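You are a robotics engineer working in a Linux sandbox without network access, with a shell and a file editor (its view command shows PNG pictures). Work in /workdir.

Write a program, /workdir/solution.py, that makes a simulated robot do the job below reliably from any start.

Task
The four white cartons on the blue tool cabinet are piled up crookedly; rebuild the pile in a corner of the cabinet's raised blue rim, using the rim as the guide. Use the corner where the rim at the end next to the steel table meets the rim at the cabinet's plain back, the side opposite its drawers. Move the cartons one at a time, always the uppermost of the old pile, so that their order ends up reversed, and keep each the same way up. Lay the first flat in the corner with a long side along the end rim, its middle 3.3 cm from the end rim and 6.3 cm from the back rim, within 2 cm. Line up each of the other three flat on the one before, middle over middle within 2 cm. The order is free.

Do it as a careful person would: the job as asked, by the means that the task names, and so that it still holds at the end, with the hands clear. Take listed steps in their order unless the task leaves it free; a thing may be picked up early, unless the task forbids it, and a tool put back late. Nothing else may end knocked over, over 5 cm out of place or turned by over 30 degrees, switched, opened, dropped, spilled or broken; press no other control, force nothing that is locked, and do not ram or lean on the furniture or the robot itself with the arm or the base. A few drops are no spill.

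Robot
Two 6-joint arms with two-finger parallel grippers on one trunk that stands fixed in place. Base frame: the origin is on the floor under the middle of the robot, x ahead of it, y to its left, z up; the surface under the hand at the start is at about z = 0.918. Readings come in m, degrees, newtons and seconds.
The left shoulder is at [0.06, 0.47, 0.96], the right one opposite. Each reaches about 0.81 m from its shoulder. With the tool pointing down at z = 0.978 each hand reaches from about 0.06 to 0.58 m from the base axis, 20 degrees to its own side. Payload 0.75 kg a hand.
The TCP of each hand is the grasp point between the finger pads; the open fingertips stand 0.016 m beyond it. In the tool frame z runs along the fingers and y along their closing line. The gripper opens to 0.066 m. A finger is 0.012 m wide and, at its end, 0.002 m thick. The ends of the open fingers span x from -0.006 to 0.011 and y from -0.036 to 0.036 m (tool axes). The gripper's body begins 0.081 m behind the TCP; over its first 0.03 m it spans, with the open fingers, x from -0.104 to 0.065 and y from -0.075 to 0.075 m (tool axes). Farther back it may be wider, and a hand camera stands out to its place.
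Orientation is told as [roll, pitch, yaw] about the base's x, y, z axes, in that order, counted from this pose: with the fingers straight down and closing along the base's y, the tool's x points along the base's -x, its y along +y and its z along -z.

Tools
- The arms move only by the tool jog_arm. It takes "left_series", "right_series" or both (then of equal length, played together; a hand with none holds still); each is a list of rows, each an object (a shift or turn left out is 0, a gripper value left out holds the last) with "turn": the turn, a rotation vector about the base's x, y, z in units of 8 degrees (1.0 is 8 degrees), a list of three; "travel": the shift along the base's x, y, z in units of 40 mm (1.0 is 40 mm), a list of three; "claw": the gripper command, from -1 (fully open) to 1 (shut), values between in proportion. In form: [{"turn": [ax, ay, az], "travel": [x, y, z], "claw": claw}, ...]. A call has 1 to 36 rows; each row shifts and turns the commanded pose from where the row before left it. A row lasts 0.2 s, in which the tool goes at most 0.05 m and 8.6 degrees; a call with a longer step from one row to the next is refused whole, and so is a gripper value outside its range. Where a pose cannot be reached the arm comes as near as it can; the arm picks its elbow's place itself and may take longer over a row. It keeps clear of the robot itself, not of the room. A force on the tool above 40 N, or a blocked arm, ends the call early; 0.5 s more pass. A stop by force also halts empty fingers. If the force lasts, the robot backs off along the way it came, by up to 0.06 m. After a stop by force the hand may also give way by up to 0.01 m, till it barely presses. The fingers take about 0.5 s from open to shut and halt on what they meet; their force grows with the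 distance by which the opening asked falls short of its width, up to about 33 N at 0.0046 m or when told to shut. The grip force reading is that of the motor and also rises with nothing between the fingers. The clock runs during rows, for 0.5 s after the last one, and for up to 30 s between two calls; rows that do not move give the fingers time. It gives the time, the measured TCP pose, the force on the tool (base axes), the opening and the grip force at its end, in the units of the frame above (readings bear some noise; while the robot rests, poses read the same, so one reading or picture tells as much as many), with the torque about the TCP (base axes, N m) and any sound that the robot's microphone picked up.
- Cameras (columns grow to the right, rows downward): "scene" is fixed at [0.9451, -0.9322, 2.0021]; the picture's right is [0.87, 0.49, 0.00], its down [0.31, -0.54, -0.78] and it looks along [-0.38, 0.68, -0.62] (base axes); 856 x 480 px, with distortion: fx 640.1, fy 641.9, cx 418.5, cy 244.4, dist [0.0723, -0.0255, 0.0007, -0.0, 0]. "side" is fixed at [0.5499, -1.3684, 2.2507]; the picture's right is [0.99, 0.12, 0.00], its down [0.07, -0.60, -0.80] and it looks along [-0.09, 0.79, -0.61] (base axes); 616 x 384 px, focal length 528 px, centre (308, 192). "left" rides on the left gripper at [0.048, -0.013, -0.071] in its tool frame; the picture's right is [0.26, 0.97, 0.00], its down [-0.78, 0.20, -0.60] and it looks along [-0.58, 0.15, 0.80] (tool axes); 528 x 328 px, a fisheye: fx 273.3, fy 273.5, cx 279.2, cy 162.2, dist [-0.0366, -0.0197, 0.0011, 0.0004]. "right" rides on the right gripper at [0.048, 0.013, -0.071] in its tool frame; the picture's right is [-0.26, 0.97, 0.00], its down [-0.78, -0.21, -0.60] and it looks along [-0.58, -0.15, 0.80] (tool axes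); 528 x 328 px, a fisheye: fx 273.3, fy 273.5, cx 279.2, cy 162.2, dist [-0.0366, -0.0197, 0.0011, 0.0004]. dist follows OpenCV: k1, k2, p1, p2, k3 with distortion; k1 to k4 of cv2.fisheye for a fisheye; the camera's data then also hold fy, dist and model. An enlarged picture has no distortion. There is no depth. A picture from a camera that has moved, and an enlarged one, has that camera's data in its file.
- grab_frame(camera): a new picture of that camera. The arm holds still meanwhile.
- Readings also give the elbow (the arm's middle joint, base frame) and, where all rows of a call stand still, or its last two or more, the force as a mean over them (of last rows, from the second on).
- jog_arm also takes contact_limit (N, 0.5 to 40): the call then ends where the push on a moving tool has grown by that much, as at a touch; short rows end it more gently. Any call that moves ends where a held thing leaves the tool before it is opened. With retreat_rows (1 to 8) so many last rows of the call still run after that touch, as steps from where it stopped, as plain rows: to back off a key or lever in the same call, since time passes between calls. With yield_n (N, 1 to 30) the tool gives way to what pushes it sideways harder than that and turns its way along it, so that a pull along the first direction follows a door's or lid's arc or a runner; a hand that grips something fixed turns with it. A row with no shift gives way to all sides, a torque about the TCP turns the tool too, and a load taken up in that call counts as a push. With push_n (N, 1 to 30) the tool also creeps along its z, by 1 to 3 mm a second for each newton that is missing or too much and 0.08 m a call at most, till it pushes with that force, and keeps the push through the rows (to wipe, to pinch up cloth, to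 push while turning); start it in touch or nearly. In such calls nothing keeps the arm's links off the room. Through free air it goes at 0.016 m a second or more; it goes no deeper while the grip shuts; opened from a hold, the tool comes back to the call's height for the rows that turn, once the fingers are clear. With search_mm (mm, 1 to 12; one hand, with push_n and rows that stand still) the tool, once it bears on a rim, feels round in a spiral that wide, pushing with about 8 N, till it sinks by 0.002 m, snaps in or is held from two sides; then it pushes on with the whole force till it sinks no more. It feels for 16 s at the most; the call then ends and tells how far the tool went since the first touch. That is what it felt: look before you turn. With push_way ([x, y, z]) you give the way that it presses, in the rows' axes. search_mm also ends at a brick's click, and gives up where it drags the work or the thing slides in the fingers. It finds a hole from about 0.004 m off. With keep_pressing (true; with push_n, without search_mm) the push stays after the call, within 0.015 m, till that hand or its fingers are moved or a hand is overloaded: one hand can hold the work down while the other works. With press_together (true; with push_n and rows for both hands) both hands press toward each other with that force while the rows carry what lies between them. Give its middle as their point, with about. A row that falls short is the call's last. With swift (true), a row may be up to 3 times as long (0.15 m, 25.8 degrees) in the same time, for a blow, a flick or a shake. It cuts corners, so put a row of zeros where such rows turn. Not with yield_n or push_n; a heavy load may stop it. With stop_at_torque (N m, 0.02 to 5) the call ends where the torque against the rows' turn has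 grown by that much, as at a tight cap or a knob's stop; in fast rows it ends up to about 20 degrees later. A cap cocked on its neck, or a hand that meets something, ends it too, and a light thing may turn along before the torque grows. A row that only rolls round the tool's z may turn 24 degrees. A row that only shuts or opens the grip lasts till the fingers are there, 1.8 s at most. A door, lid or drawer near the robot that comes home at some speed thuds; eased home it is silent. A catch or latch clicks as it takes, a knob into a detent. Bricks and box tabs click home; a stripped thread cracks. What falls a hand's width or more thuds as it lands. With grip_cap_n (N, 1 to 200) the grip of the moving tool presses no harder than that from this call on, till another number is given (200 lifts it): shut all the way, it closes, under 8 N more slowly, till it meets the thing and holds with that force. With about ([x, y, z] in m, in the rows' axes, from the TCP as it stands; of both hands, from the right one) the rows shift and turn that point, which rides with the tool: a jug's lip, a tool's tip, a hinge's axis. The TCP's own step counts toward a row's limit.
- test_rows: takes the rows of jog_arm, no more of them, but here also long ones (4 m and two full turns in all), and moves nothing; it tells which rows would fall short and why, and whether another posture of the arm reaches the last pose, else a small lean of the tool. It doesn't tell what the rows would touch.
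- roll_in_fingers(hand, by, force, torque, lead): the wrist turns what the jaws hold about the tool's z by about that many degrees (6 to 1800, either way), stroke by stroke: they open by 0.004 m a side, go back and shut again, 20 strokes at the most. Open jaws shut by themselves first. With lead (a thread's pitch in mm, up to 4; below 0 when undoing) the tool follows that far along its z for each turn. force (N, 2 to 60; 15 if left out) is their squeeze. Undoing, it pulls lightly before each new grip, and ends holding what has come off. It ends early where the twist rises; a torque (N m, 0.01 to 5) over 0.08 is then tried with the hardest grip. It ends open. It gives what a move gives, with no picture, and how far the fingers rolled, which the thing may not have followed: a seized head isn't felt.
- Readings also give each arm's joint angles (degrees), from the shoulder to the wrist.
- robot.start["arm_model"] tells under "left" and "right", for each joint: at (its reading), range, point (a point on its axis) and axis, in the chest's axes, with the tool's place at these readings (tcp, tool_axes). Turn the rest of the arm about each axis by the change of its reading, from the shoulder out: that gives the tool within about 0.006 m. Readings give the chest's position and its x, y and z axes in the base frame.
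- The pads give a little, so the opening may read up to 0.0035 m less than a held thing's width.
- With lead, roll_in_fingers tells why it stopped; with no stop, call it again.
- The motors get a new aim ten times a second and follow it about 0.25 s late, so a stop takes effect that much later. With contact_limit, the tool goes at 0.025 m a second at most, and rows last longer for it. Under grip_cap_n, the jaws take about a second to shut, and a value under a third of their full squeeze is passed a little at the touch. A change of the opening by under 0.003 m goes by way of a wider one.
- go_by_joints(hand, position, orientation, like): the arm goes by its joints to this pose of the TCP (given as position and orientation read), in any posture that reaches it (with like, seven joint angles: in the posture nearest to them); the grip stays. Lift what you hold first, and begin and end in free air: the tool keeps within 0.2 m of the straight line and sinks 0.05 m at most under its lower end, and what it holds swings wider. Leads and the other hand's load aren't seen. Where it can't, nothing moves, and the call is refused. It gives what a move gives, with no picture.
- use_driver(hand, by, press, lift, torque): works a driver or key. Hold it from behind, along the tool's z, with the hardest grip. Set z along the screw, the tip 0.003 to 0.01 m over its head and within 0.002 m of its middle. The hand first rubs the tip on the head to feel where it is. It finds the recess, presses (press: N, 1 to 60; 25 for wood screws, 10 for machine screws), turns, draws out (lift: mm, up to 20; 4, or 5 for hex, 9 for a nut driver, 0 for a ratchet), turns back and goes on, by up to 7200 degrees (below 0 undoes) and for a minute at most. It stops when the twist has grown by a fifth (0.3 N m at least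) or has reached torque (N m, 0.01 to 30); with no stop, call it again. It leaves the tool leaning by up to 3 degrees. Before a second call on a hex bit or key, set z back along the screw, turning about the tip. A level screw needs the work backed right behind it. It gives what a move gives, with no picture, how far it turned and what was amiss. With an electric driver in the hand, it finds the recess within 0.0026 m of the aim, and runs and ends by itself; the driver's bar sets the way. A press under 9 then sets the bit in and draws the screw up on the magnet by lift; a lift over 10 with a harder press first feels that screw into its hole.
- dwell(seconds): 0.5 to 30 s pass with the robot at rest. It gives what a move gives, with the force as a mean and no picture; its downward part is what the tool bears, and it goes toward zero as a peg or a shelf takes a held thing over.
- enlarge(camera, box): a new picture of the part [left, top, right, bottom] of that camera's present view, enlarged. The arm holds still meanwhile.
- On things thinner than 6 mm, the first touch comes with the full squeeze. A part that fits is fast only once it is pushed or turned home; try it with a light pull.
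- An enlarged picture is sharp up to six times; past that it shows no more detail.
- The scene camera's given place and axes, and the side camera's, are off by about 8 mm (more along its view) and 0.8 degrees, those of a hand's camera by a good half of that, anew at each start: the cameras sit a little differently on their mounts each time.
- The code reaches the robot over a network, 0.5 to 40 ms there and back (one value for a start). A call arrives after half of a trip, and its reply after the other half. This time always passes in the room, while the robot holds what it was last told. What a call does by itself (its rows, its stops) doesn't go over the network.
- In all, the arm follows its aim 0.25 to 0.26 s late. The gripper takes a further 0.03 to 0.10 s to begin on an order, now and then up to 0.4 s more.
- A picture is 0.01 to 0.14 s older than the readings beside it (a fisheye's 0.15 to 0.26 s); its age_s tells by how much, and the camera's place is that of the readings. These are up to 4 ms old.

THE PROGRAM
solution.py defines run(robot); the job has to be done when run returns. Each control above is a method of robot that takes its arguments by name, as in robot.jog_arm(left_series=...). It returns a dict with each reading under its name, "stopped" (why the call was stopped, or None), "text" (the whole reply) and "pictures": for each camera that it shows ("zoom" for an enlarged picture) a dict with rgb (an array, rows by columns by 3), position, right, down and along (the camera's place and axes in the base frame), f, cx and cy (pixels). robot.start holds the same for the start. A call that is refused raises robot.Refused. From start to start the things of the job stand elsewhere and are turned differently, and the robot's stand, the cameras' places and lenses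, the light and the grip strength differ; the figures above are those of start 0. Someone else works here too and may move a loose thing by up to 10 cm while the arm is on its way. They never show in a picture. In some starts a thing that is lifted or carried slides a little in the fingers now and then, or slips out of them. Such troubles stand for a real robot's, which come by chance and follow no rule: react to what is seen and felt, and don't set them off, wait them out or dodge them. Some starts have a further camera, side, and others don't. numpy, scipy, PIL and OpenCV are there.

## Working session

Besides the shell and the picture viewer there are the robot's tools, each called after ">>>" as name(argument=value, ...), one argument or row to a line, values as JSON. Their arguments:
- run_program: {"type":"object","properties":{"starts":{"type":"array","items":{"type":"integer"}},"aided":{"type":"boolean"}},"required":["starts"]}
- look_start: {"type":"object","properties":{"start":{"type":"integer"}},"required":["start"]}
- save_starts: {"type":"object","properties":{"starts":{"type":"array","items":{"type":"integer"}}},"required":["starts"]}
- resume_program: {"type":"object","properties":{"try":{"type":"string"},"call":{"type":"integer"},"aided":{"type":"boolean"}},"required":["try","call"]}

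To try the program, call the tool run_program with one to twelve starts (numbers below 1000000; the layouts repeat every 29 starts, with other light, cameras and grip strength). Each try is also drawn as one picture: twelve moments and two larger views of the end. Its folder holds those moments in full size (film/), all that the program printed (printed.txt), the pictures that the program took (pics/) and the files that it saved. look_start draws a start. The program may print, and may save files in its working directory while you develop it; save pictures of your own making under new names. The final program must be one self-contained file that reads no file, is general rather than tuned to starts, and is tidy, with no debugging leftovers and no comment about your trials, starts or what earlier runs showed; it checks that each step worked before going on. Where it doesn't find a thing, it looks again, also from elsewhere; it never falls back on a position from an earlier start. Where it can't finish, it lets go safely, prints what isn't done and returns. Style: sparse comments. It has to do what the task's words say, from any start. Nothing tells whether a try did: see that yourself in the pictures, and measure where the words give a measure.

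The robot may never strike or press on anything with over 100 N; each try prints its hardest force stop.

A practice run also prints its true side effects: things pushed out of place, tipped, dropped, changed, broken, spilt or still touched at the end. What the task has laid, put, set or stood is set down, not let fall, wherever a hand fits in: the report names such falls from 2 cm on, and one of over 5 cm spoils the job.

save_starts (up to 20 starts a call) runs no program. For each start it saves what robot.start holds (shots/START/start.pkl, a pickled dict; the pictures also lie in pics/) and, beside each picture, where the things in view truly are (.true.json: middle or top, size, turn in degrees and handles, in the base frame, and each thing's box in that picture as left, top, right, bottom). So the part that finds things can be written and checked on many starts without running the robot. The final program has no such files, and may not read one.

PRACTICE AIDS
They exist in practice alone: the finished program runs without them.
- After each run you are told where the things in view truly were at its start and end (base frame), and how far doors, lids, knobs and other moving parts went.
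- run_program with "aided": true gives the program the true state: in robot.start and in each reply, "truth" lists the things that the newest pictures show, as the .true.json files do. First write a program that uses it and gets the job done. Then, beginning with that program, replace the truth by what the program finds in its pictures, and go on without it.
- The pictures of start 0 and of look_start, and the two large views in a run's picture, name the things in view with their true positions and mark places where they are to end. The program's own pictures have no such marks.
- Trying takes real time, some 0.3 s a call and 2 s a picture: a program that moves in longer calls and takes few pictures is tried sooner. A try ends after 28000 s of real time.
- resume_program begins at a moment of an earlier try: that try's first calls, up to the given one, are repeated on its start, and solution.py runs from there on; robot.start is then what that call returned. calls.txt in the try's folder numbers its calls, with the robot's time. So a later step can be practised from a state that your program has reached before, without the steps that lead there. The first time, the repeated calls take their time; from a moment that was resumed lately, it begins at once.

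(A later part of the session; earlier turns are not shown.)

View /workdir/view/s.png

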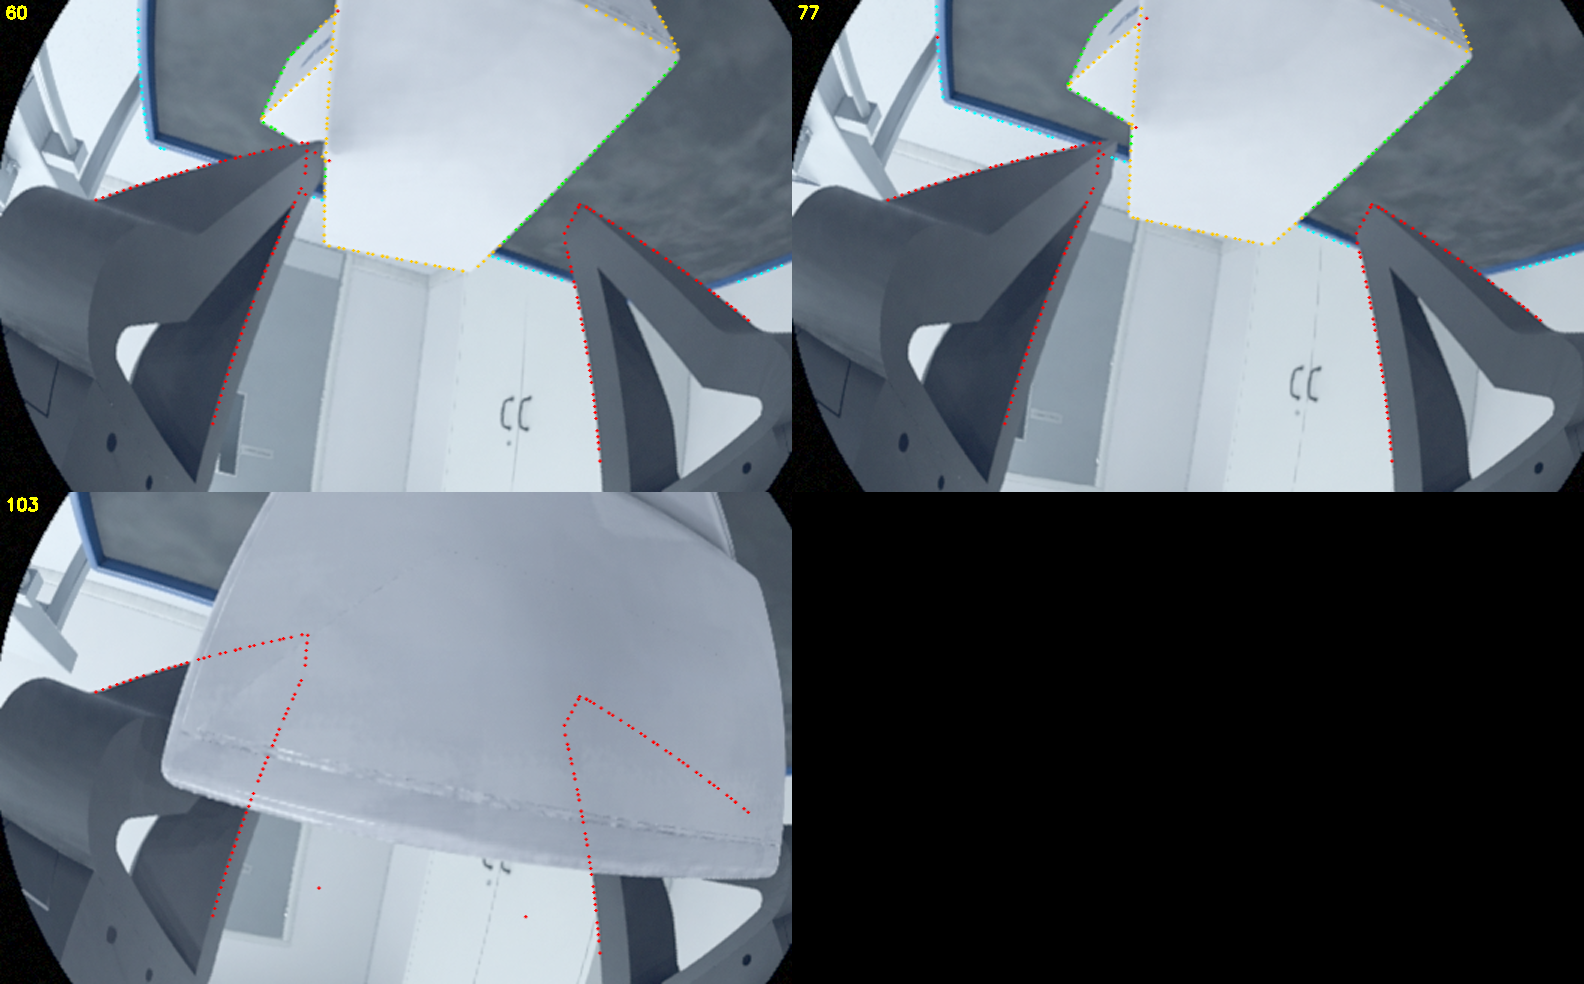

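```bash
cd /workdir && ls && wc -l src/*.py && cat src/p1_vision.py
```

```text
__pycache__
build
dev
pics
py
runs
shots
solution.py
src
src_v1
src_v2
src_v3
src_v4
src_v5
start0
view
  628 src/p1_vision.py
  231 src/p2_arm.py
  248 src/p3_scene.py
  318 src/p4_plan.py
  329 src/p5_job.py
 1754 total
"""Restack four cartons in the rim corner of the tool cabinet.

A wire model of rim, cartons and fingers is fitted to the edges in the pictures. The fit steers the
fingers round each carton and the carton onto its place. What one arm cannot carry all the way is set
down where the other arm can take it.
"""
import contextlib
import itertools
from collections import Counter

import cv2
import numpy as np
from scipy.ndimage import gaussian_filter, grey_closing, map_coordinates
from scipy.spatial.transform import Rotation

CARTON = np.array([0.122, 0.060, 0.040])
MAT = np.array([0.442, 0.662])
MAT_Z = 0.89
RIM_WIDTH = 0.009
RIM_HEIGHT = 0.009
FROM_BACK_RIM = 0.063
FROM_END_RIM = 0.033

DEG = np.pi / 180
EX, EY, EZ = np.eye(3)
TOOL_DOWN = np.diag([-1.0, 1.0, -1.0])
HANDS = ("left", "right")

# Finger outline in the tool frame, y counted outward from the finger's inner face.
FINGER_TIP = np.array([0.0086, 0.0003, 0.016])
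FINGER_TIP_FAR = np.array([-0.0015, 0.0, 0.016])
FINGER_BACK = np.array([0.0178, 0.0229, -0.032])
FINGER_ROOT_FAR = np.array([-0.0214, 0.0055, -0.040])
FINGER_HULL = np.array([[0.0095, 0.001, 0.017], [-0.0025, -0.0005, 0.017], [-0.035, 0.008, -0.075],
                        [0.0190, 0.024, -0.032], [0.026, 0.032, -0.046], [0.026, 0.008, -0.046],
                        [0.020, 0.036, -0.075], [0.020, 0.008, -0.075]])

LIGHT_ON_DARK, ANY_EDGE, BLUE_EDGE = range(3)
BINS = 16


def turn(rotvec):
    return Rotation.from_rotvec(rotvec).as_matrix()


def rotvec(matrix):
    return Rotation.from_matrix(matrix).as_rotvec()


def norm(v):
    return np.sqrt(np.einsum("...i,...i", v, v))


def largest(v):
    return np.maximum(np.maximum(v[..., 0], v[..., 1]), v[..., 2])


def unit(v):
    return v / np.maximum(norm(v), 1e-12)[..., None]


def spread(metres, degrees):
    return np.r_[np.broadcast_to(metres, 3), np.broadcast_to(degrees, 3) * DEG]


class Frame:
    """A pose, given in its parent's frame or else in the room's."""

    def __init__(self, R=None, t=(0, 0, 0), parent=None):
        self.R = np.eye(3) if R is None else np.array(R, float)
        self.t = np.array(t, float)
        self.parent = parent

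    def pose(self):
        if self.parent is None:
            return self.R, self.t
        R, t = self.parent.pose()
        return R @ self.R, R @ self.t + t

    def to_room(self, points):
        R, t = self.pose()
        return np.asarray(points) @ R.T + t

    def to_local(self, points):
        R, t = self.pose()
        return (np.asarray(points) - t) @ R

    def attach(self, parent):
        R, t = self.pose()
        self.parent = parent
        if parent is not None:
            R, t = parent.pose()[0].T @ R, parent.to_local(t)
        self.R, self.t = R, t

    def off(self, other, metres, degrees):
        """How far this pose is from the other, in units of so many metres and degrees."""
        return max(norm(other.t - self.t) / metres, norm(rotvec(other.R @ self.R.T)) / (degrees * DEG))

    def is_at(self, other, metres, degrees):
        return self.off(other, metres, degrees) < 1

    def rides_on(self, other):
        return self is other or (self.parent is not None and self.parent.rides_on(other))


class Box(Frame):
    def __init__(self, size, R=None, t=(0, 0, 0), parent=None):
        super().__init__(R, t, parent)
        self.half = np.array(size, float) / 2

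    def blocks(self, eye, points, reach=1.0, grow=0.0):
        """Which of the sight lines from eye to points pass through the box."""
        start = self.to_local(eye)
        per_metre = 1 / (self.to_local(points) - start + 1e-12)
        middle, half = -start * per_metre, (self.half + grow) * np.abs(per_metre)
        enter, leave = largest(middle - half), -largest(-middle - half)
        return (enter < leave) & (leave > 0) & (enter < reach)

    def distance(self, points):
        out = np.abs(self.to_local(points)) - self.half
        return norm(np.maximum(out, 0)) + np.minimum(largest(out), 0)

    def corners(self):
        return self.to_room(np.array(list(itertools.product((-1, 1), repeat=3))) * self.half)


def box_edges(half, step):
    """Points along a box's edges with their direction, the normals of the two faces there and an edge number."""
    parts = []
    for axis, sa, sb in itertools.product(range(3), (-1, 1), (-1, 1)):
        along, na, nb = np.eye(3)[axis], sa * np.eye(3)[(axis + 1) % 3], sb * np.eye(3)[(axis + 2) % 3]
        count = max(2, int(2 * half[axis] / step))
        s = (np.arange(count) + 0.5) / count * 2 - 1
        points = (na + nb) * half + np.outer(s * (half[axis] - 0.001), along)
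        parts.append([points] + [np.tile(v, (count, 1)) for v in (along, na, nb)] + [np.full(count, len(parts))])
    return [np.concatenate(column) for column in zip(*parts)]


CARTON_EDGES = box_edges(CARTON / 2, 0.002)
SPARSE_EDGES = box_edges(CARTON / 2, 0.019)


class Cabinet(Frame):
    """Origin in the middle of the mat; x runs from the plain back to the drawers, y away from the steel table."""

    def __init__(self, x, y, yaw):
        super().__init__(turn(EZ * yaw), (x, y, MAT_Z))
        self.rims = []
        for axis, sign in itertools.product((0, 1), (-1, 1)):
            size = np.r_[MAT + 2 * RIM_WIDTH, 2 * RIM_HEIGHT]
            size[axis] = RIM_WIDTH
            self.rims.append(Box(size, t=np.eye(3)[axis] * sign * (MAT[axis] + RIM_WIDTH) / 2, parent=self))

    def over_mat(self, points, margin=0.0):
        return (np.abs(self.to_local(points)[..., :2]) < MAT / 2 + margin).all(-1)

    def rim_lines(self, eye, step=0.004):
        """The rim's outline from eye: near sides show against the mat, far sides against the room."""
        eye = self.to_local(eye)
        parts = []
        for axis, sign in itertools.product((0, 1), (-1, 1)):
            out, along = sign * np.eye(3)[axis], np.eye(3)[1 - axis]
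            s = np.arange(-MAT[1 - axis] / 2 + step, MAT[1 - axis] / 2, step)
            beyond = eye @ out - MAT[axis] / 2
            lines = [(0.0, out)] if beyond > -0.3 * eye[2] else []
            lines += [(RIM_WIDTH, -out)] if beyond < 0 else []
            for offset, blue_side in lines:
                points = out * (MAT[axis] / 2 + offset) + EZ * RIM_HEIGHT + np.outer(s, along)
                parts.append([self.to_room(points), np.tile(self.R @ along, (len(s), 1)),
                              np.tile(self.R @ blue_side, (len(s), 1)), np.full(len(s), len(parts))])
        return [np.concatenate(column) for column in zip(*parts)]


class View:
    """A picture together with the frame of the camera that took it."""

    def __init__(self, picture, camera):
        self.camera = camera
        self.focal = np.array([picture["f"], picture.get("fy", picture["f"])])
        self.centre = np.array([picture["cx"], picture["cy"]])
        self.model = picture.get("model")
        self.dist = np.array(picture.get("dist", np.zeros(5)))
        self.rgb = picture["rgb"]
        self.size = np.array(self.rgb.shape[1::-1])
        rgb = cv2.GaussianBlur(self.rgb.astype(np.float32), (0, 0), 0.8)
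        self.grey = rgb.mean(2)
        balance = np.median((rgb[..., 2] + 2) / (rgb[..., 0] + 2))
        self.blue = rgb[..., 2] / np.clip(balance, 0.9, 1.4) - rgb[..., 0]
        self.hidden = np.zeros(self.grey.shape, np.uint8)
        self.screens = []
        self._maps = None

    def project(self, points):
        p = self.camera.to_local(points)
        k = self.dist
        if self.model == "fisheye":
            side = np.maximum(norm(p[..., :2]), 1e-9)
            angle = np.arctan2(side, p[..., 2])
            valid = angle < 1.1
            a2 = np.minimum(angle, 1.5) ** 2
            xy = p[..., :2] * (angle * (1 + a2 * (k[0] + a2 * (k[1] + a2 * (k[2] + a2 * k[3])))) / side)[..., None]
        else:
            xy = p[..., :2] / np.maximum(p[..., 2:], 1e-3)
            r2 = (xy ** 2).sum(-1)
            valid = (p[..., 2] > 0.01) & (r2 < 2.5)
            r2 = np.minimum(r2, 2.5)
            x, y = xy[..., 0], xy[..., 1]
            skew = np.stack([2 * k[2] * x * y + k[3] * (r2 + 2 * x * x), k[2] * (r2 + 2 * y * y) + 2 * k[3] * x * y], -1)
            xy = xy * (1 + r2 * (k[0] + r2 * (k[1] + r2 * k[4])))[..., None] + skew
        return xy * self.focal + self.centre - 0.5, valid

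    def pixel(self, uv):
        return tuple(np.clip(np.rint(uv[..., i]), 0, self.size[i] - 1).astype(int) for i in (1, 0))

    def in_picture(self, uv, margin=3):
        return ((uv > margin) & (uv < self.size - 1 - margin)).all(-1)

    def sees(self, points, boxes=()):
        uv, valid = self.project(points)
        valid &= self.in_picture(uv) & (self.hidden[self.pixel(uv)] == 0)
        eye = self.camera.pose()[1]
        for box in (*boxes, *self.screens):
            valid &= ~box.blocks(eye, points, 0.999)
        return uv, valid

    def hide_fingers(self, tool, gap):
        for side in (-1, 1):
            hull = (FINGER_HULL + EY * gap / 2) * [1, side, 1]
            s = np.linspace(0, 1, 12)[:, None]
            for a, b, c in itertools.combinations(hull, 3):
                outline = np.concatenate([a + s * (b - a), b + s * (c - b), c + s * (a - c)])
                uv = self.project(tool.to_room(outline))[0]
                cv2.fillPoly(self.hidden, [np.rint(uv).astype(np.int32)], 1)
        self.hidden = cv2.dilate(self.hidden, np.ones((3, 3), np.uint8))
        self._maps = None

    def edge_maps(self):
        """Distance to the nearest edge pixel, for each kind of edge and each direction."""
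        if self._maps is None:
            level = cv2.GaussianBlur(self.grey, (0, 0), 2.0) + 25
            self._maps = np.empty((3, BINS) + self.grey.shape, np.uint8)
            for kind, image, least in ((LIGHT_ON_DARK, self.grey, 0.05), (ANY_EDGE, self.grey, 0.014),
                                       (BLUE_EDGE, self.blue, 0.02)):
                gx, gy = (cv2.Sobel(image, cv2.CV_32F, i, 1 - i) / 8 for i in (1, 0))
                ridge = cv2.Canny((gx * 64).astype(np.int16), (gy * 64).astype(np.int16), 32, 32, L2gradient=True)
                rows, cols = np.nonzero((ridge > 0) & (np.hypot(gx, gy) > least * level) & (self.hidden == 0))
                angle = np.arctan2(gy[rows, cols], gx[rows, cols]) * BINS / (2 * np.pi)
                period = BINS // 2 if kind == ANY_EDGE else BINS
                for b in range(period):
                    near = np.abs((angle - b + period / 2) % period - period / 2) < 0.9
                    mask = np.ones(image.shape, np.uint8)
                    mask[rows[near], cols[near]] = 0
                    self._maps[kind, b::period] = 3 * np.minimum(cv2.distanceTransform(mask, cv2.DIST_L2, 5), 85)
        return self._maps

    def edge_distance(self, uv, normal, kind):
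        direction = np.rint(np.arctan2(normal[..., 1], normal[..., 0]) * BINS / (2 * np.pi)).astype(int) % BINS
        return self.edge_maps()[(kind, direction) + self.pixel(uv)] / np.float32(3)

    def edge_offsets(self, uv, normal, kind, reach):
        """Offset along each normal to the best edge within reach pixels, and that edge's strength from 0 to 1."""
        steps = np.arange(-np.ceil(reach.max()) - 2, np.ceil(reach.max()) + 2.1, 0.5)
        along = normal[:, ::-1] * [1, -1]
        at = (uv[:, None, None] + steps[None, :, None, None] * normal[:, None, None]
              + np.array([-1.5, 0, 1.5])[None, None, :, None] * along[:, None, None])
        grey, blue = (map_coordinates(image, [at[..., 1], at[..., 0]], order=1, mode="nearest").mean(2)
                      for image in (self.grey, self.blue))
        profile = np.where((kind == BLUE_EDGE)[:, None], blue, grey)
        slope = (profile[:, 4:] - profile[:, :-4]) / 2
        slope = np.where((kind == ANY_EDGE)[:, None], np.abs(slope), slope)
        contrast = slope / (grey[:, 2:-2] + 25) / np.array([0.05, 0.014, 0.02])[kind][:, None]
        steps = steps[3:-3]
        before, here, after = slope[:, :-2], slope[:, 1:-1], slope[:, 2:]
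        contrast = np.where((here >= before) & (here > after) & (contrast[:, 1:-1] > 0.6), contrast[:, 1:-1], 0)
        merit = np.sqrt(contrast) * np.exp(-(steps / reach[:, None]) ** 2) * (np.abs(steps) <= reach[:, None])
        best = (np.arange(len(uv)), merit.argmax(1))
        bend = np.maximum(2 * here[best] - before[best] - after[best], 1e-6)
        offset = steps[best[1]] + np.clip(0.25 * (after[best] - before[best]) / bend, -0.25, 0.25)
        return offset, np.where(merit[best] > 0, np.minimum(contrast[best] / 1.5, 1), 0)


class Samples:
    """Points on the model's edges that one view should show, thinned to a few pixels apart."""

    def __init__(self, view, owner, points, along, inward, kind, line, error, boxes=()):
        uv, keep = view.sees(points, boxes)
        slope = np.stack([view.project(points + 1e-5 * e)[0] - uv for e in np.eye(3)], -1) / 1e-5
        normal = unit(np.einsum("nij,nj->ni", slope, along))[:, ::-1] * [1, -1]
        normal *= np.where(np.einsum("ni,nij,nj->n", normal, slope, inward) < 0, -1, 1)[:, None]
        gap = np.minimum(np.r_[0, norm(np.diff(uv, axis=0))], 50)
        keep &= np.diff(np.cumsum(gap) // 5, prepend=-1) > 0
        self.view, self.owner = view, owner
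        self.points, self.uv, self.slope, self.normal = points[keep], uv[keep], slope[keep], normal[keep]
        self.kind, self.line = np.broadcast_to(kind, len(points))[keep], line[keep]
        self.scale = view.focal[0] / norm(self.points - view.camera.pose()[1])
        self.sigma = np.hypot(0.6, error * self.scale)
        # Errors along one edge go together, so a long edge counts for less than its samples.
        self.weight = 1 / np.sqrt(1 + np.bincount(self.line, minlength=1)[self.line] / 6)

    def jacobian(self, frames):
        J = np.zeros((len(self.uv), 2, 6 * len(frames)))
        for i, frame in enumerate(frames):
            sign = int(self.owner.rides_on(frame)) - int(self.view.camera.rides_on(frame))
            if sign:
                axes = np.eye(3) if frame.parent is None else frame.parent.pose()[0]
                lever = (self.points - frame.pose()[1])[:, None]
                J[..., 6 * i:6 * i + 6] = sign * np.concatenate(
                    [self.slope @ axes, np.cross(lever, self.slope) @ axes], -1)
        return J


def carton_edges(view, R, centres, edges, cabinet, others):
    """For a carton at each centre: its edge points, their inward direction and kind, and which of them face the camera."""
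    eye = view.camera.pose()[1]
    local, _, na, nb = (column @ R.T for column in edges[:4])
    points = centres[..., None, :] + local
    way = points - eye
    fa, fb = (-(unit(way) * n).sum(-1) for n in (na, nb))
    outline = np.minimum(fa, fb) < 0
    shown = np.where(outline, np.maximum(fa, fb) > 0, np.minimum(fa, fb) > 0.05)
< truncated lines 344-348 >
... other in others:
        on_dark &= ~other.blocks(eye, points, np.inf, 0.002)
    return points, -np.where((fa > fb)[..., None], nb, na), np.where(on_dark, LIGHT_ON_DARK, ANY_EDGE), shown


def shrunk(boxes):
    return [Box(2 * box.half - 0.002, *box.pose()) for box in boxes]


def carton_samples(view, carton, cabinet, others):
    R, centre = carton.pose()
    points, inward, kind, shown = carton_edges(view, R, centre, CARTON_EDGES, cabinet, others)
    samples = Samples(view, carton, points[shown], CARTON_EDGES[1][shown] @ R.T, inward[shown], kind[shown],
                      CARTON_EDGES[4][shown], 0.0004, shrunk(others) + cabinet.rims)
    ray = centre - view.camera.pose()[1]
    if norm(ray) > 0.8:
        # From afar a carton's size in the picture is too rough a measure of its distance.
        samples.slope -= (samples.slope @ unit(ray))[..., None] * unit(ray)
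    return samples


def scene_samples(views, cabinet, cartons):
    found = []
    for view in views:
        points, along, blue_side, line = cabinet.rim_lines(view.camera.pose()[1])
        found.append(Samples(view, cabinet, points, along, blue_side, BLUE_EDGE, line, 0.0008, cartons))
        found += [carton_samples(view, c, cabinet, [o for o in cartons if o is not c]) for c in cartons]
    return found


def finger_samples(view, tool, gap):
    s = np.linspace(0.04, 0.96, 40)[:, None]
    parts = []
    for side in (-1, 1):
        for a, b, outward in ((FINGER_TIP, FINGER_BACK, EX + EY), (FINGER_TIP_FAR, FINGER_ROOT_FAR, -EX),
                              (FINGER_TIP, FINGER_TIP_FAR, EZ)):
            parts.append([(a + s * (b - a) + EY * gap / 2) * [1, side, 1], np.tile((b - a) * [1, side, 1], (len(s), 1)),
                          np.tile(outward * [1, side, 1], (len(s), 1)), np.full(len(s), len(parts))])
    points, along, outward, line = (np.concatenate(column) for column in zip(*parts))
    R = tool.pose()[0]
    return [Samples(view, tool, tool.to_room(points), along @ R.T, outward @ R.T, LIGHT_ON_DARK, line, 0.0002)]


class Fit:
    """Moves frames, each within its spread, till the model's edges lie on those in the pictures."""

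    def __init__(self, sampler, spreads):
        self.sampler = sampler
        self.frames = list(spreads)
        self.sigma = np.maximum(np.concatenate([spreads[f] for f in self.frames]), 1e-7)
        self.origin = [(f.R.copy(), f.t.copy()) for f in self.frames]
        self.x = np.zeros(len(self.sigma))
        self.matches = []

    def samples(self):
        return [s for s in self.sampler() if len(s.uv)]

    def apply(self, x):
        self.x = x
        for frame, (R, t), step in zip(self.frames, self.origin, (x * self.sigma).reshape(-1, 6)):
            frame.R, frame.t = turn(step[3:]) @ R, t + step[:3]
        return self

    def search(self, tries, width):
        """Coarse alignment from many random starts; gives the distinct outcomes, best first."""
        samples = self.samples()
        size = len(self.x)
        if not samples:
            return [self.x]
        J = [(s.jacobian(self.frames) * self.sigma).astype(np.float32) for s in samples]
        across = [np.einsum("ni,nij->nj", s.normal, j) for s, j in zip(samples, J)]
        X = np.random.default_rng(0).normal(size=(tries, size)) * min(1.0, width / 24)
        X[0] = 0
        for w in np.geomspace(width, 2.5, 10):
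            H, g, score = np.tile(np.eye(size), (tries, 1, 1)), -(X + self.x), 0.0
            for s, j, a in zip(samples, J, across):
                uv = s.uv + (j @ X.T).transpose(2, 0, 1)
                d, ahead, behind = (s.view.edge_distance(uv + k * 1.5 * s.normal, s.normal, s.kind) for k in (0, 1, -1))
                trust = s.weight * np.where(s.kind == ANY_EDGE, 0.4, 1) * s.view.in_picture(uv, 0)
                pull = trust / (1 + (d / w) ** 2) ** 2 / (w / 2) ** 2
                H += (a.T * pull[:, None]) @ a
                g += (pull * d * np.clip((behind - ahead) / 3, -1, 1)) @ a
                score += (trust / (1 + (d / (1.5 + s.sigma)) ** 2)).sum(1)
            X += np.linalg.solve(H, g[..., None])[..., 0]
        X += self.x
        everything = np.concatenate(across)
        best = []
        for x in X[np.argsort(0.5 * (X ** 2).sum(1) - score)]:
            if all(np.percentile(np.abs(everything @ (x - other)), 90) > 3 for other in best):
                best.append(x)
        return best

    def refine(self, reaches=(6, 4, 3, 2.5)):
        size = len(self.x)
        for reach in reaches:
            samples = self.samples()
            if not samples:
                self.matches = []
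                return self
            J = np.concatenate([np.einsum("ni,nij->nj", s.normal, s.jacobian(self.frames)) for s in samples]) * self.sigma
            found = [s.view.edge_offsets(s.uv, s.normal, s.kind, reach + s.sigma) for s in samples]
            offset, strength = (np.concatenate(column) for column in zip(*found))
            sigma = np.concatenate([s.sigma for s in samples])
            trust = strength * np.concatenate([s.weight for s in samples])
            step = np.zeros(size)
            for slack in (reach / 2, reach / 4, 0.0, 0.0):
                width = np.hypot(sigma, slack)
                weight = trust / (1 + ((offset - J @ step) / (1.5 * width)) ** 2) ** 2 / width ** 2
                H = np.eye(size) + (J.T * weight) @ J
                step = np.linalg.solve(H, J.T @ (weight * offset) - self.x)
            self.apply(self.x + step)
        hit = (np.abs(offset - J @ step) < 0.5 + 1.5 * sigma) * strength
        self.matches = list(zip(samples, np.split(hit, np.cumsum([len(s.uv) for s in samples])[:-1])))
        return self

    def merit(self):
        gain = sum((s.weight * np.where(s.kind == ANY_EDGE, 0.6 * (hit - 0.2), hit - 0.4)).sum() for s, hit in self.matches)
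        return gain - 0.5 * (self.x ** 2).sum()

    def solve(self, tries=40, keep=3, width=24.0):
        outcomes = []
        for x in self.search(tries, width)[:keep]:
            self.apply(x).apply(self.search(4, 8.0)[0]).refine((5, 3))
            outcomes.append((self.merit(), self.x))
        return self.apply(max(outcomes, key=lambda o: o[0])[1]).refine((3, 2.5))

    def support(self, owner, view=None):
        """Share of an object's edges in sight that were found, and how many samples that rests on."""
        parts = [(s.weight * np.where(s.kind == ANY_EDGE, 0.5, 1), hit) for s, hit in self.matches
                 if s.owner is owner and view in (None, s.view)]
        total = sum(w.sum() for w, _ in parts)
        return (sum(w @ hit for w, hit in parts) / total if total else 0.0), sum(len(w) for w, _ in parts)

    def shows(self, owner, views, least, unseen):
        """The best support among the views that hold at least so many of an object's samples."""
        return max((share for share, count in (self.support(owner, view) for view in views) if count >= least), default=unseen)


def widening(fits, quality):
    """Tries one (fit, tries, width) after another till the quality is good; keeps the best if that will do."""
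    outcomes = []
    for fit, tries, width in fits:
        outcomes.append((quality(fit.solve(tries, 3, width)), len(outcomes), fit, fit.x))
        fit.apply(0 * fit.x)
        if outcomes[-1][0] > 0.85:
            break
    best, _, fit, x = max(outcomes, key=lambda outcome: outcome[0] - 0.05 * outcome[1])
    if best > 0.6:
        fit.apply(x)
    return best > 0.6


def grid(*axes):
    return np.stack(np.meshgrid(*axes, indexing="ij"), -1).reshape(-1, len(axes))


def surface(size, centre=(0, 0, 0), step=0.02):
    points = grid(*[np.linspace(-1, 1, 2 + int(side / step)) for side in size])
    return points[np.abs(points).max(1) > 0.999] * size / 2 + centre


def edge_match(view, points, along, inward, kind, slack, boxes=()):
    """How well each model point lies on a like edge (0 to 1) given slack metres, and whether it is in sight."""
    uv, seen = view.sees(points, boxes)
    normal = unit(view.project(points + 1e-4 * along)[0] - uv)[..., ::-1] * [1, -1]
    normal *= np.where(((view.project(points + 1e-4 * inward)[0] - uv) * normal).sum(-1) < 0, -1, 1)[..., None]
    width = 1 + slack * view.focal[0] / norm(points - view.camera.pose()[1])
    return 1 / (1 + (view.edge_distance(uv, normal, kind) / width) ** 2), seen


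def guess_cabinet(views):
    """The pose, with the back toward the robot, at which the rim's outline lies best on blue edges."""
    best = (-np.inf, None)
    for step, shifts, yaws in ((0.03, grid(np.arange(0.3, 0.9, 0.03), np.arange(-0.5, 0.8, 0.03)), np.arange(-30, 31, 6)),
                               (0.01, grid(*[np.arange(-0.04, 0.041, 0.01)] * 2), np.arange(-6, 7, 2))):
        x, y, yaw = best[1] or (0, 0, 0)
        for angle in yaw + yaws * DEG:
            cabinet = Cabinet(0, 0, angle)
            points, along, blue_side, _ = cabinet.rim_lines(EZ, 0.05)
            points = points + np.c_[shifts + [x, y], np.zeros(len(shifts))][:, None]
            score = sum(np.multiply(*edge_match(view, points, along, blue_side, BLUE_EDGE, step / 2)).sum(1) for view in views)
            best = max(best, (score.max(), (*(shifts[score.argmax()] + [x, y]), angle)), key=lambda b: b[0])
        best = (-np.inf, best[1])
    return Cabinet(*best[1])


def light_level(view, cabinet):
    """The grey above which a pixel is not mat."""
    points = cabinet.to_room(np.c_[grid(*[np.linspace(-0.48, 0.48, 25)] * 2) * MAT, np.zeros(625)])
    uv, seen = view.sees(points)
    return 1.35 * np.median(view.grey[view.pixel(uv[seen])]) + 15 if seen.any() else 0.0


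UPRIGHT, ON_SIDE, ON_END = np.eye(3), turn(EX * np.pi / 2), turn(EY * np.pi / 2)
FLAT_LIES = (UPRIGHT, ON_SIDE, ON_END)
LEANING_LIES = [turn(axis * angle * DEG) @ lie
                for axis, lie in ((EX, UPRIGHT), (EY, UPRIGHT), (EY, ON_SIDE)) for angle in (22, 45, 68)]


def up_axis(R):
    """The carton's own axis that points most nearly up."""
    i = np.abs(R[2]).argmax()
    return np.eye(3)[i] * np.sign(R[2, i])


def tilt_of(R):
    return np.arccos(min(1.0, np.abs(R[2]).max()))


def levelled(R):
    return turn(unit(np.cross(R @ up_axis(R), EZ)) * tilt_of(R)) @ R


def half_height(R):
    return np.abs(R[2]) @ CARTON / 2


def freedom(carton, metres, degrees):
    """The spread of a carton at rest: one that lies flat can only slide and swivel."""
    if tilt_of(carton.R) < 0.1 * DEG:
        return spread((metres, metres, 0), (0, 0, degrees))
    return spread(metres, degrees)


def guess_carton(views, cabinet, others, lie, floor, spots, step, count):
    """The likeliest distinct poses for one more carton that lies like this at the height of floor, over these spots."""
    centres = np.c_[spots, np.full(len(spots), floor + half_height(lie))]
    centres = centres[cabinet.over_mat(centres, 0.01)]
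    for other in others:
        centres = centres[other.distance(centres) > 0.012]
    core = grid(*[(-0.009, 0.009)] * 3)
    upper_face = core[::2] * [1, 1, 0] + EZ * (1 / np.abs(2 * lie[2] / CARTON).max() - 0.003)
    in_sight = np.zeros(len(centres), bool)
    light = np.ones(len(centres), bool)
    for view in views:
        in_sight |= view.sees(centres[:, None] + core, others)[1].any(1)
        uv, seen = view.sees(centres[:, None] + upper_face, others)
        light &= (seen & (view.grey[view.pixel(uv)] < light_level(view, cabinet))).mean(1) < 0.6
    centres = centres[in_sight & light]
    if not len(centres):
        return []
    yaws = np.arange(0, 180, 7.5) * DEG if tilt_of(lie) < DEG else np.arange(0, 360, 12) * DEG
    scores = np.zeros((len(yaws), len(centres)))
    for score, yaw in zip(scores, yaws):
        R = turn(EZ * yaw) @ lie
        for view in views:
            points, inward, kind, shown = carton_edges(view, R, centres, SPARSE_EDGES, cabinet, others)
            match, seen = edge_match(view, points, SPARSE_EDGES[1] @ R.T, inward, kind, step / 3, shrunk(others))
            score += (shown * seen * np.where(kind == ANY_EDGE, 0.7 * (match - 0.25), match - 0.3)).sum(1)
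    found = []
    while len(found) < count and scores.max() > 0:
        i, j = np.unravel_index(scores.argmax(), scores.shape)
        found.append(Box(CARTON, turn(EZ * yaws[i]) @ lie, centres[j]))
        scores[np.outer(np.abs(np.sin(yaws - yaws[i])) < 0.2, norm(centres - centres[j]) < 0.015)] = 0
    return found


def fit_carton(views, cabinet, others, guesses, free=False):
    """Each guess refined, as (merit, support, carton), best first."""
    outcomes = []
    for guess in guesses:
        carton = Box(CARTON, guess.R, guess.t)
        fit = Fit(lambda: [carton_samples(view, carton, cabinet, others) for view in views],
                  {carton: spread(0.005, 8) if free else freedom(carton, 0.006, 6)})
        fit.apply(fit.search(8, 12.0)[0]).refine((5, 3, 2.5))
        outcomes.append((fit.merit(), fit.support(carton)[0], carton))
    return sorted(outcomes, key=lambda o: -o[0])


def around(centre, radius, step):
    offsets = grid(*[np.arange(-radius, radius + step / 2, step)] * 2)
    return centre[:2] + offsets[norm(offsets) <= radius + step / 2]


def find_cartons(views, cabinet, others, lie, floor, spots, step, count=3):
    return fit_carton(views, cabinet, others, guess_carton(views, cabinet, others, lie, floor, spots, step, count))


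def find_under(views, cabinet, others, top, count):
    """A pile of so many cartons from this one down."""
    pile = [top] + [Box(CARTON, top.R, top.t - EZ * CARTON[2] * i) for i in range(1, count)]
    for i in 2 * list(range(1, count)):
        found = find_cartons(views, cabinet, others + pile[:i] + pile[i + 1:], UPRIGHT, pile[i].t[2] - CARTON[2] / 2,
                             around(top.t, 0.02, 0.004), 0.004, 4)
        pile[i] = max([(0.0, 0.0, pile[i]), *found], key=lambda f: f[0] - (norm(f[2].t[:2] - top.t[:2]) / 0.018) ** 4)[2]
    return pile


def take_pose(carton, seen):
    """Moves a carton to where one was seen, by the least turn that looks the same."""
    alike = (seen.R * signs for signs in ((1, 1, 1), (1, -1, -1), (-1, 1, -1), (-1, -1, 1)))
    carton.R, carton.t = max(alike, key=lambda R: (R * carton.R).sum()), seen.t.copy()


def labels(views, carton, others):
    """The print on each long side in sight, as a unit vector; read backward, it is the print upside down."""
    x, z = np.meshgrid(np.linspace(-0.042, 0.042, 57), np.linspace(-0.014, 0.014, 29))
    for view, side in itertools.product(views, (-1, 1)):
        points = carton.to_room(np.stack([side * x, np.full_like(x, side * CARTON[1] / 2), z], -1))
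        uv, seen = view.sees(points, shrunk(others))
        if side * unit(carton.to_local(view.camera.pose()[1]))[1] > 0.25 and seen.mean() > 0.9:
            grey = map_coordinates(view.grey, [uv[..., 1], uv[..., 0]], order=1, mode="nearest")
            ink = gaussian_filter(grey_closing(grey, (13, 3)) - grey, (1.5, 2.5)).ravel()
            yield unit(ink - ink.mean())
```

```bash
cd /workdir && cat src/p2_arm.py
```

```text
SHOULDERS = {"left": np.array([0.06, 0.47, 0.96]), "right": np.array([0.06, -0.47, 0.96])}
UPPER_ARM, FOREARM, WRIST = 0.3059, 0.3, 0.2
# Joint order: base turn, upper arm from upright, elbow bend, wrist roll, wrist bend, tool roll.
PLAN_LIMITS = np.array([[-150, -60, 20, -150, 12, -160], [150, 76, 150, 150, 121, 160]]) * DEG
AIM_LIMITS = np.array([[-172, -88, 14, -172, -100, -172], [172, 80, 162, 172, 124, 172]]) * DEG
# How far the joints may be from their readings, followed by the spread of the shoulder's place.
OFFSET_SPREAD = np.r_[np.array([0.9, 0.15, 0.15, 2.3, 1.1, 2.0]) * DEG, spread((0.01, 0.01, 0.003), 0.4)]
OPEN_GAP = 0.066
PAD = np.array([0.0035, 0.0, 0.016])
LENS = np.array([0.048, 0.0, -0.071])
# Sizes and middles of the finger rail, the hand camera, the housing opposite it and the wrist.
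HAND_PARTS = (((0.07, 0.152, 0.045), (0, 0, -0.0925)), ((0.036, 0.056, 0.034), (0.048, 0, -0.083)),
              ((0.09, 0.056, 0.055), (-0.075, 0, -0.1025)), ((0.074, 0.074, 0.115), (0, 0, -0.1675)))


class Trouble(Exception):
    """A step went wrong; the job can go on after a new look."""


class Unseen(Trouble):
    """The fingers hold something, but no picture shows how."""


class Halt(Exception):
    """The job cannot go on."""


def about(axis, angles):
    angles = np.asarray(angles, float)
    return turn(np.outer(angles.ravel(), axis)).reshape(angles.shape + (3, 3))


def limited(vector, length):
    return unit(vector) * min(norm(vector), length)


def joint_angles(hand, R, t, least_bend=0.0):
    wrist = t - WRIST * R[..., 2] - SHOULDERS[hand]
    cosine = (norm(wrist) ** 2 - UPPER_ARM ** 2 - FOREARM ** 2) / (2 * UPPER_ARM * FOREARM)
    bend = np.arccos(np.clip(cosine, -1, np.cos(least_bend)))
    base = np.arctan2(wrist[..., 1], wrist[..., 0])
    lift = (np.arctan2(norm(wrist[..., :2]), wrist[..., 2])
            - np.arctan2(FOREARM * np.sin(bend), UPPER_ARM + FOREARM * np.cos(bend)))
    M = np.swapaxes(about(EZ, base) @ about(EY, lift + bend), -1, -2) @ R
    return np.stack([base, lift, bend, np.arctan2(M[..., 1, 2], M[..., 0, 2]), np.arccos(np.clip(M[..., 2, 2], -1, 1)),
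                     np.arctan2(M[..., 2, 1], -M[..., 2, 0])], -1)


def links(hand, q):
    """Axes and far end of the upper arm, the forearm and the tool."""
    q = np.moveaxis(q, -1, 0)
    upper = about(EZ, q[0]) @ about(EY, q[1])
    fore = upper @ about(EY, q[2])
    tool = fore @ about(EZ, q[3]) @ about(EY, q[4]) @ about(EZ, q[5])
    elbow = SHOULDERS[hand] + UPPER_ARM * upper[..., 2]
    wrist = elbow + FOREARM * fore[..., 2]
    return (upper, elbow), (fore, wrist), (tool, wrist + WRIST * tool[..., 2])


def joint_room(q):
    return np.minimum(q - PLAN_LIMITS[0], PLAN_LIMITS[1] - q).min(-1)


def friction_lag(q):
    """How far each joint trails its aim while it turns; at the shoulder this grows with the reach."""
    reach = np.abs(UPPER_ARM * np.sin(q[..., 1]) + FOREARM * np.sin(q[..., 1] + q[..., 2]))
    return np.stack(np.broadcast_arrays(0.1, 0.2 + 2.1 * reach, 0.3, 0.12, 0.2, 0.1), -1) * DEG


def paced(q, rows):
    """A path of joint angles resampled row by row, with a soft start and stop; rows is what each step may take."""
    effort = np.r_[0, np.cumsum(np.maximum(rows, np.abs(np.diff(q, axis=0)).max(1) / (8 * DEG)))]
    count = int(effort[-1] + min(effort[-1], 2)) + 1
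    speed = np.minimum(1, np.minimum(np.arange(count) + 0.5, count - 0.5 - np.arange(count)) / 2)
    times = np.r_[0, np.cumsum(speed)] / speed.sum() * effort[-1]
    return np.stack([np.interp(times, effort, column) for column in q.T], -1)


def with_lead(q):
    """Aims that run ahead of each joint by what friction holds it back, and ease off at the end."""
    aims, sense = [], np.zeros(6)
    for i, lag in enumerate(friction_lag(q)):
        ahead = q[i:] - q[i]
        clear = np.abs(ahead) > 0.2 * lag
        sense = np.where(clear.any(0), np.sign(ahead[clear.argmax(0), range(6)]), sense)
        aims.append(q[i] + sense * lag)
    return np.array([*aims, aims[-1], q[-1]])


def camera_frame(picture):
    axes = np.array([picture["right"], picture["down"], picture["along"]]).T
    return Frame(turn(rotvec(axes)), picture["position"])


class Arm:
    """One arm. Its tool frame is where the pictures put the tool, which is not quite where the motors do."""

    def __init__(self, robot, hand):
        self.robot, self.hand = robot, hand
        self.tool = Frame()
        self.sightings = {}
        self.offsets = np.zeros(6)
        self.rest = Frame()
        self.mount = None
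        self.load = None
        self.read(robot.start)
        self.aim = self.reading

    def read(self, reply):
        R = Rotation.from_euler("xyz", reply[self.hand + "_orientation"], degrees=True).as_matrix() @ TOOL_DOWN
        self.reading = Frame(R, reply[self.hand + "_position"])
        self.q = joint_angles(self.hand, self.reading.R, self.reading.t)
        self.gap = reply[self.hand + "_finger_gap"]
        self.tool.R, self.tool.t = self.pose_at(self.q)

    def pose_at(self, q):
        R, t = links(self.hand, q + self.offsets)[2]
        return self.rest.R @ R, t + self.rest.t

    def joints_for(self, R, t):
        return joint_angles(self.hand, self.rest.R.T @ R, t - self.rest.t, AIM_LIMITS[0, 2]) - self.offsets

    def accept_tool(self):
        """Explains the tool poses seen so far by offsets of the joints, and keeps what is left of the latest."""
        R, t = links(self.hand, self.q + 1e-5 * np.eye(6))[2]
        slopes = np.c_[t - self.reading.t, rotvec(R @ self.reading.R.T)].T / 1e-5
        seen = np.r_[self.tool.t - self.reading.t, rotvec(self.tool.R @ self.reading.R.T)]
        self.sightings[tuple(np.rint(self.q / 0.4))] = np.c_[slopes, np.eye(6), seen] / spread(0.002, 0.35)[:, None]
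        rows = np.concatenate([*self.sightings.values(), np.c_[np.diag(1 / OFFSET_SPREAD), np.zeros(12)]])
        self.offsets = np.linalg.lstsq(rows[:, :-1], rows[:, -1], rcond=None)[0][:6]
        R, t = links(self.hand, self.q + self.offsets)[2]
        self.rest = Frame(self.tool.R @ R.T, self.tool.t - t)

    def boxes(self):
        R, t = self.tool.pose()
        fingers = [((0.03, 0.02, 0.097), (0, side * (self.gap / 2 + 0.01), -0.0325)) for side in (-1, 1)]
        parts = [Box(size, R, t + R @ centre) for size, centre in (*fingers, *HAND_PARTS)]
        return parts + [Box((0.08, 0.08, 0.36), axes, end - 0.15 * axes[:, 2]) for axes, end in links(self.hand, self.q)[:2]]

    def holds(self):
        return self.gap > CARTON[2] - 0.008

    def check(self, reply):
        self.read(reply)
        if reply["stopped"]:
            self.aim = self.reading
            raise Trouble(f"the {self.hand} arm was {reply['stopped']}")
        if self.load is not None and not self.holds():
            raise Trouble("a carton has left the fingers")

    def jog(self, rows):
        for first in range(0, len(rows), 36):
            self.check(self.robot.jog_arm(**{self.hand + "_series": rows[first:first + 36]}))

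    def path(self, poses):
        """Close-set joint angles from here through the poses."""
        stops = [self.q] + [self.joints_for(pose.R, pose.t) for pose in poses]
        steps = (np.linspace(a, b, 3 + int(np.abs(b - a).max() / (1.5 * DEG)))[1:] for a, b in zip(stops, stops[1:]))
        return np.concatenate([[self.q], *steps])

    def follow(self, poses, pace=0.035):
        """Goes through the poses at pace metres a row, keeping the present sag of the arm under its aim."""
        sag = Frame(turn(limited(rotvec(self.aim.R @ self.reading.R.T), 4 * DEG)), limited(self.aim.t - self.reading.t, 0.025))
        q = self.path(poses)
        q = with_lead(paced(q, norm(np.diff(self.pose_at(q)[1], axis=0)) / pace))
        rows = []
        for R, t in zip(*links(self.hand, np.clip(q, *AIM_LIMITS))[2]):
            aim = Frame(sag.R @ R, t + sag.t)
            shift, swing = (aim.t - self.aim.t) / 0.04, rotvec(aim.R @ self.aim.R.T) / (8 * DEG)
            parts = 1 + int(max(norm(shift) / 1.2, norm(swing) / 1.05))
            rows += [{"travel": (shift / parts).tolist(), "turn": (swing / parts).tolist()}] * parts
            self.aim = aim
        self.jog(rows)

    def shift(self, by, pace):
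        self.follow([Frame(self.tool.R, self.tool.t + by)], pace)

    def settle(self, pose, tolerance):
        for _ in range(3):
            if self.tool.is_at(pose, tolerance, 1.5):
                break
            self.follow([pose], 0.012)
            if not self.tool.is_at(pose, 0.025, 6):
                raise Trouble(f"the {self.hand} arm does not get where it is sent")

    def centre_on(self, carton, axis, tolerance):
        """Brings the pads over the carton's middle plane, if it can by the base joint, which has the least friction."""
        across, shoulder = carton.R @ axis, SHOULDERS[self.hand]
        for _ in range(4):
            pad = self.tool.to_room(PAD)
            off, lever = (pad - carton.t) @ across, np.cross(EZ, pad - shoulder) @ across
            if abs(off) < tolerance:
                break
            if abs(lever) > 0.15:
                swing = turn(EZ * -off / lever)
                self.follow([Frame(swing @ self.tool.R, shoulder + swing @ (self.tool.t - shoulder))])
            else:
                self.shift(-off * across, 0.012)

    def set_claw(self, claw):
        self.jog([{"claw": claw}] * 4)

    def let_go(self):
        carton, self.load = self.load, None
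        carton.attach(None)
        return carton

    def look(self):
        self.check(self.robot.dwell(seconds=0.5))
        picture = self.robot.grab_frame(camera=self.hand)["pictures"][self.hand]
        mount = self.mount
        if mount is None:
            mount = camera_frame(picture)
            mount.attach(self.reading)
        view = View(picture, Frame(mount.R, mount.t, self.tool))
        if self.mount is not None:
            view.hide_fingers(self.tool, self.gap)
        return view

    def calibrate(self):
        """Places the hand camera by the outline of the open fingers; gives the view, or None if they don't show well."""
        view = self.look()
        fit = Fit(lambda: finger_samples(view, self.tool, self.gap), {view.camera: spread(0.0045, 0.4)}).solve()
        share, count = fit.support(self.tool)
        if share < 0.7 or count < 20:
            return None
        self.mount = Frame(view.camera.R, view.camera.t)
        view.hide_fingers(self.tool, self.gap)
        return view
```

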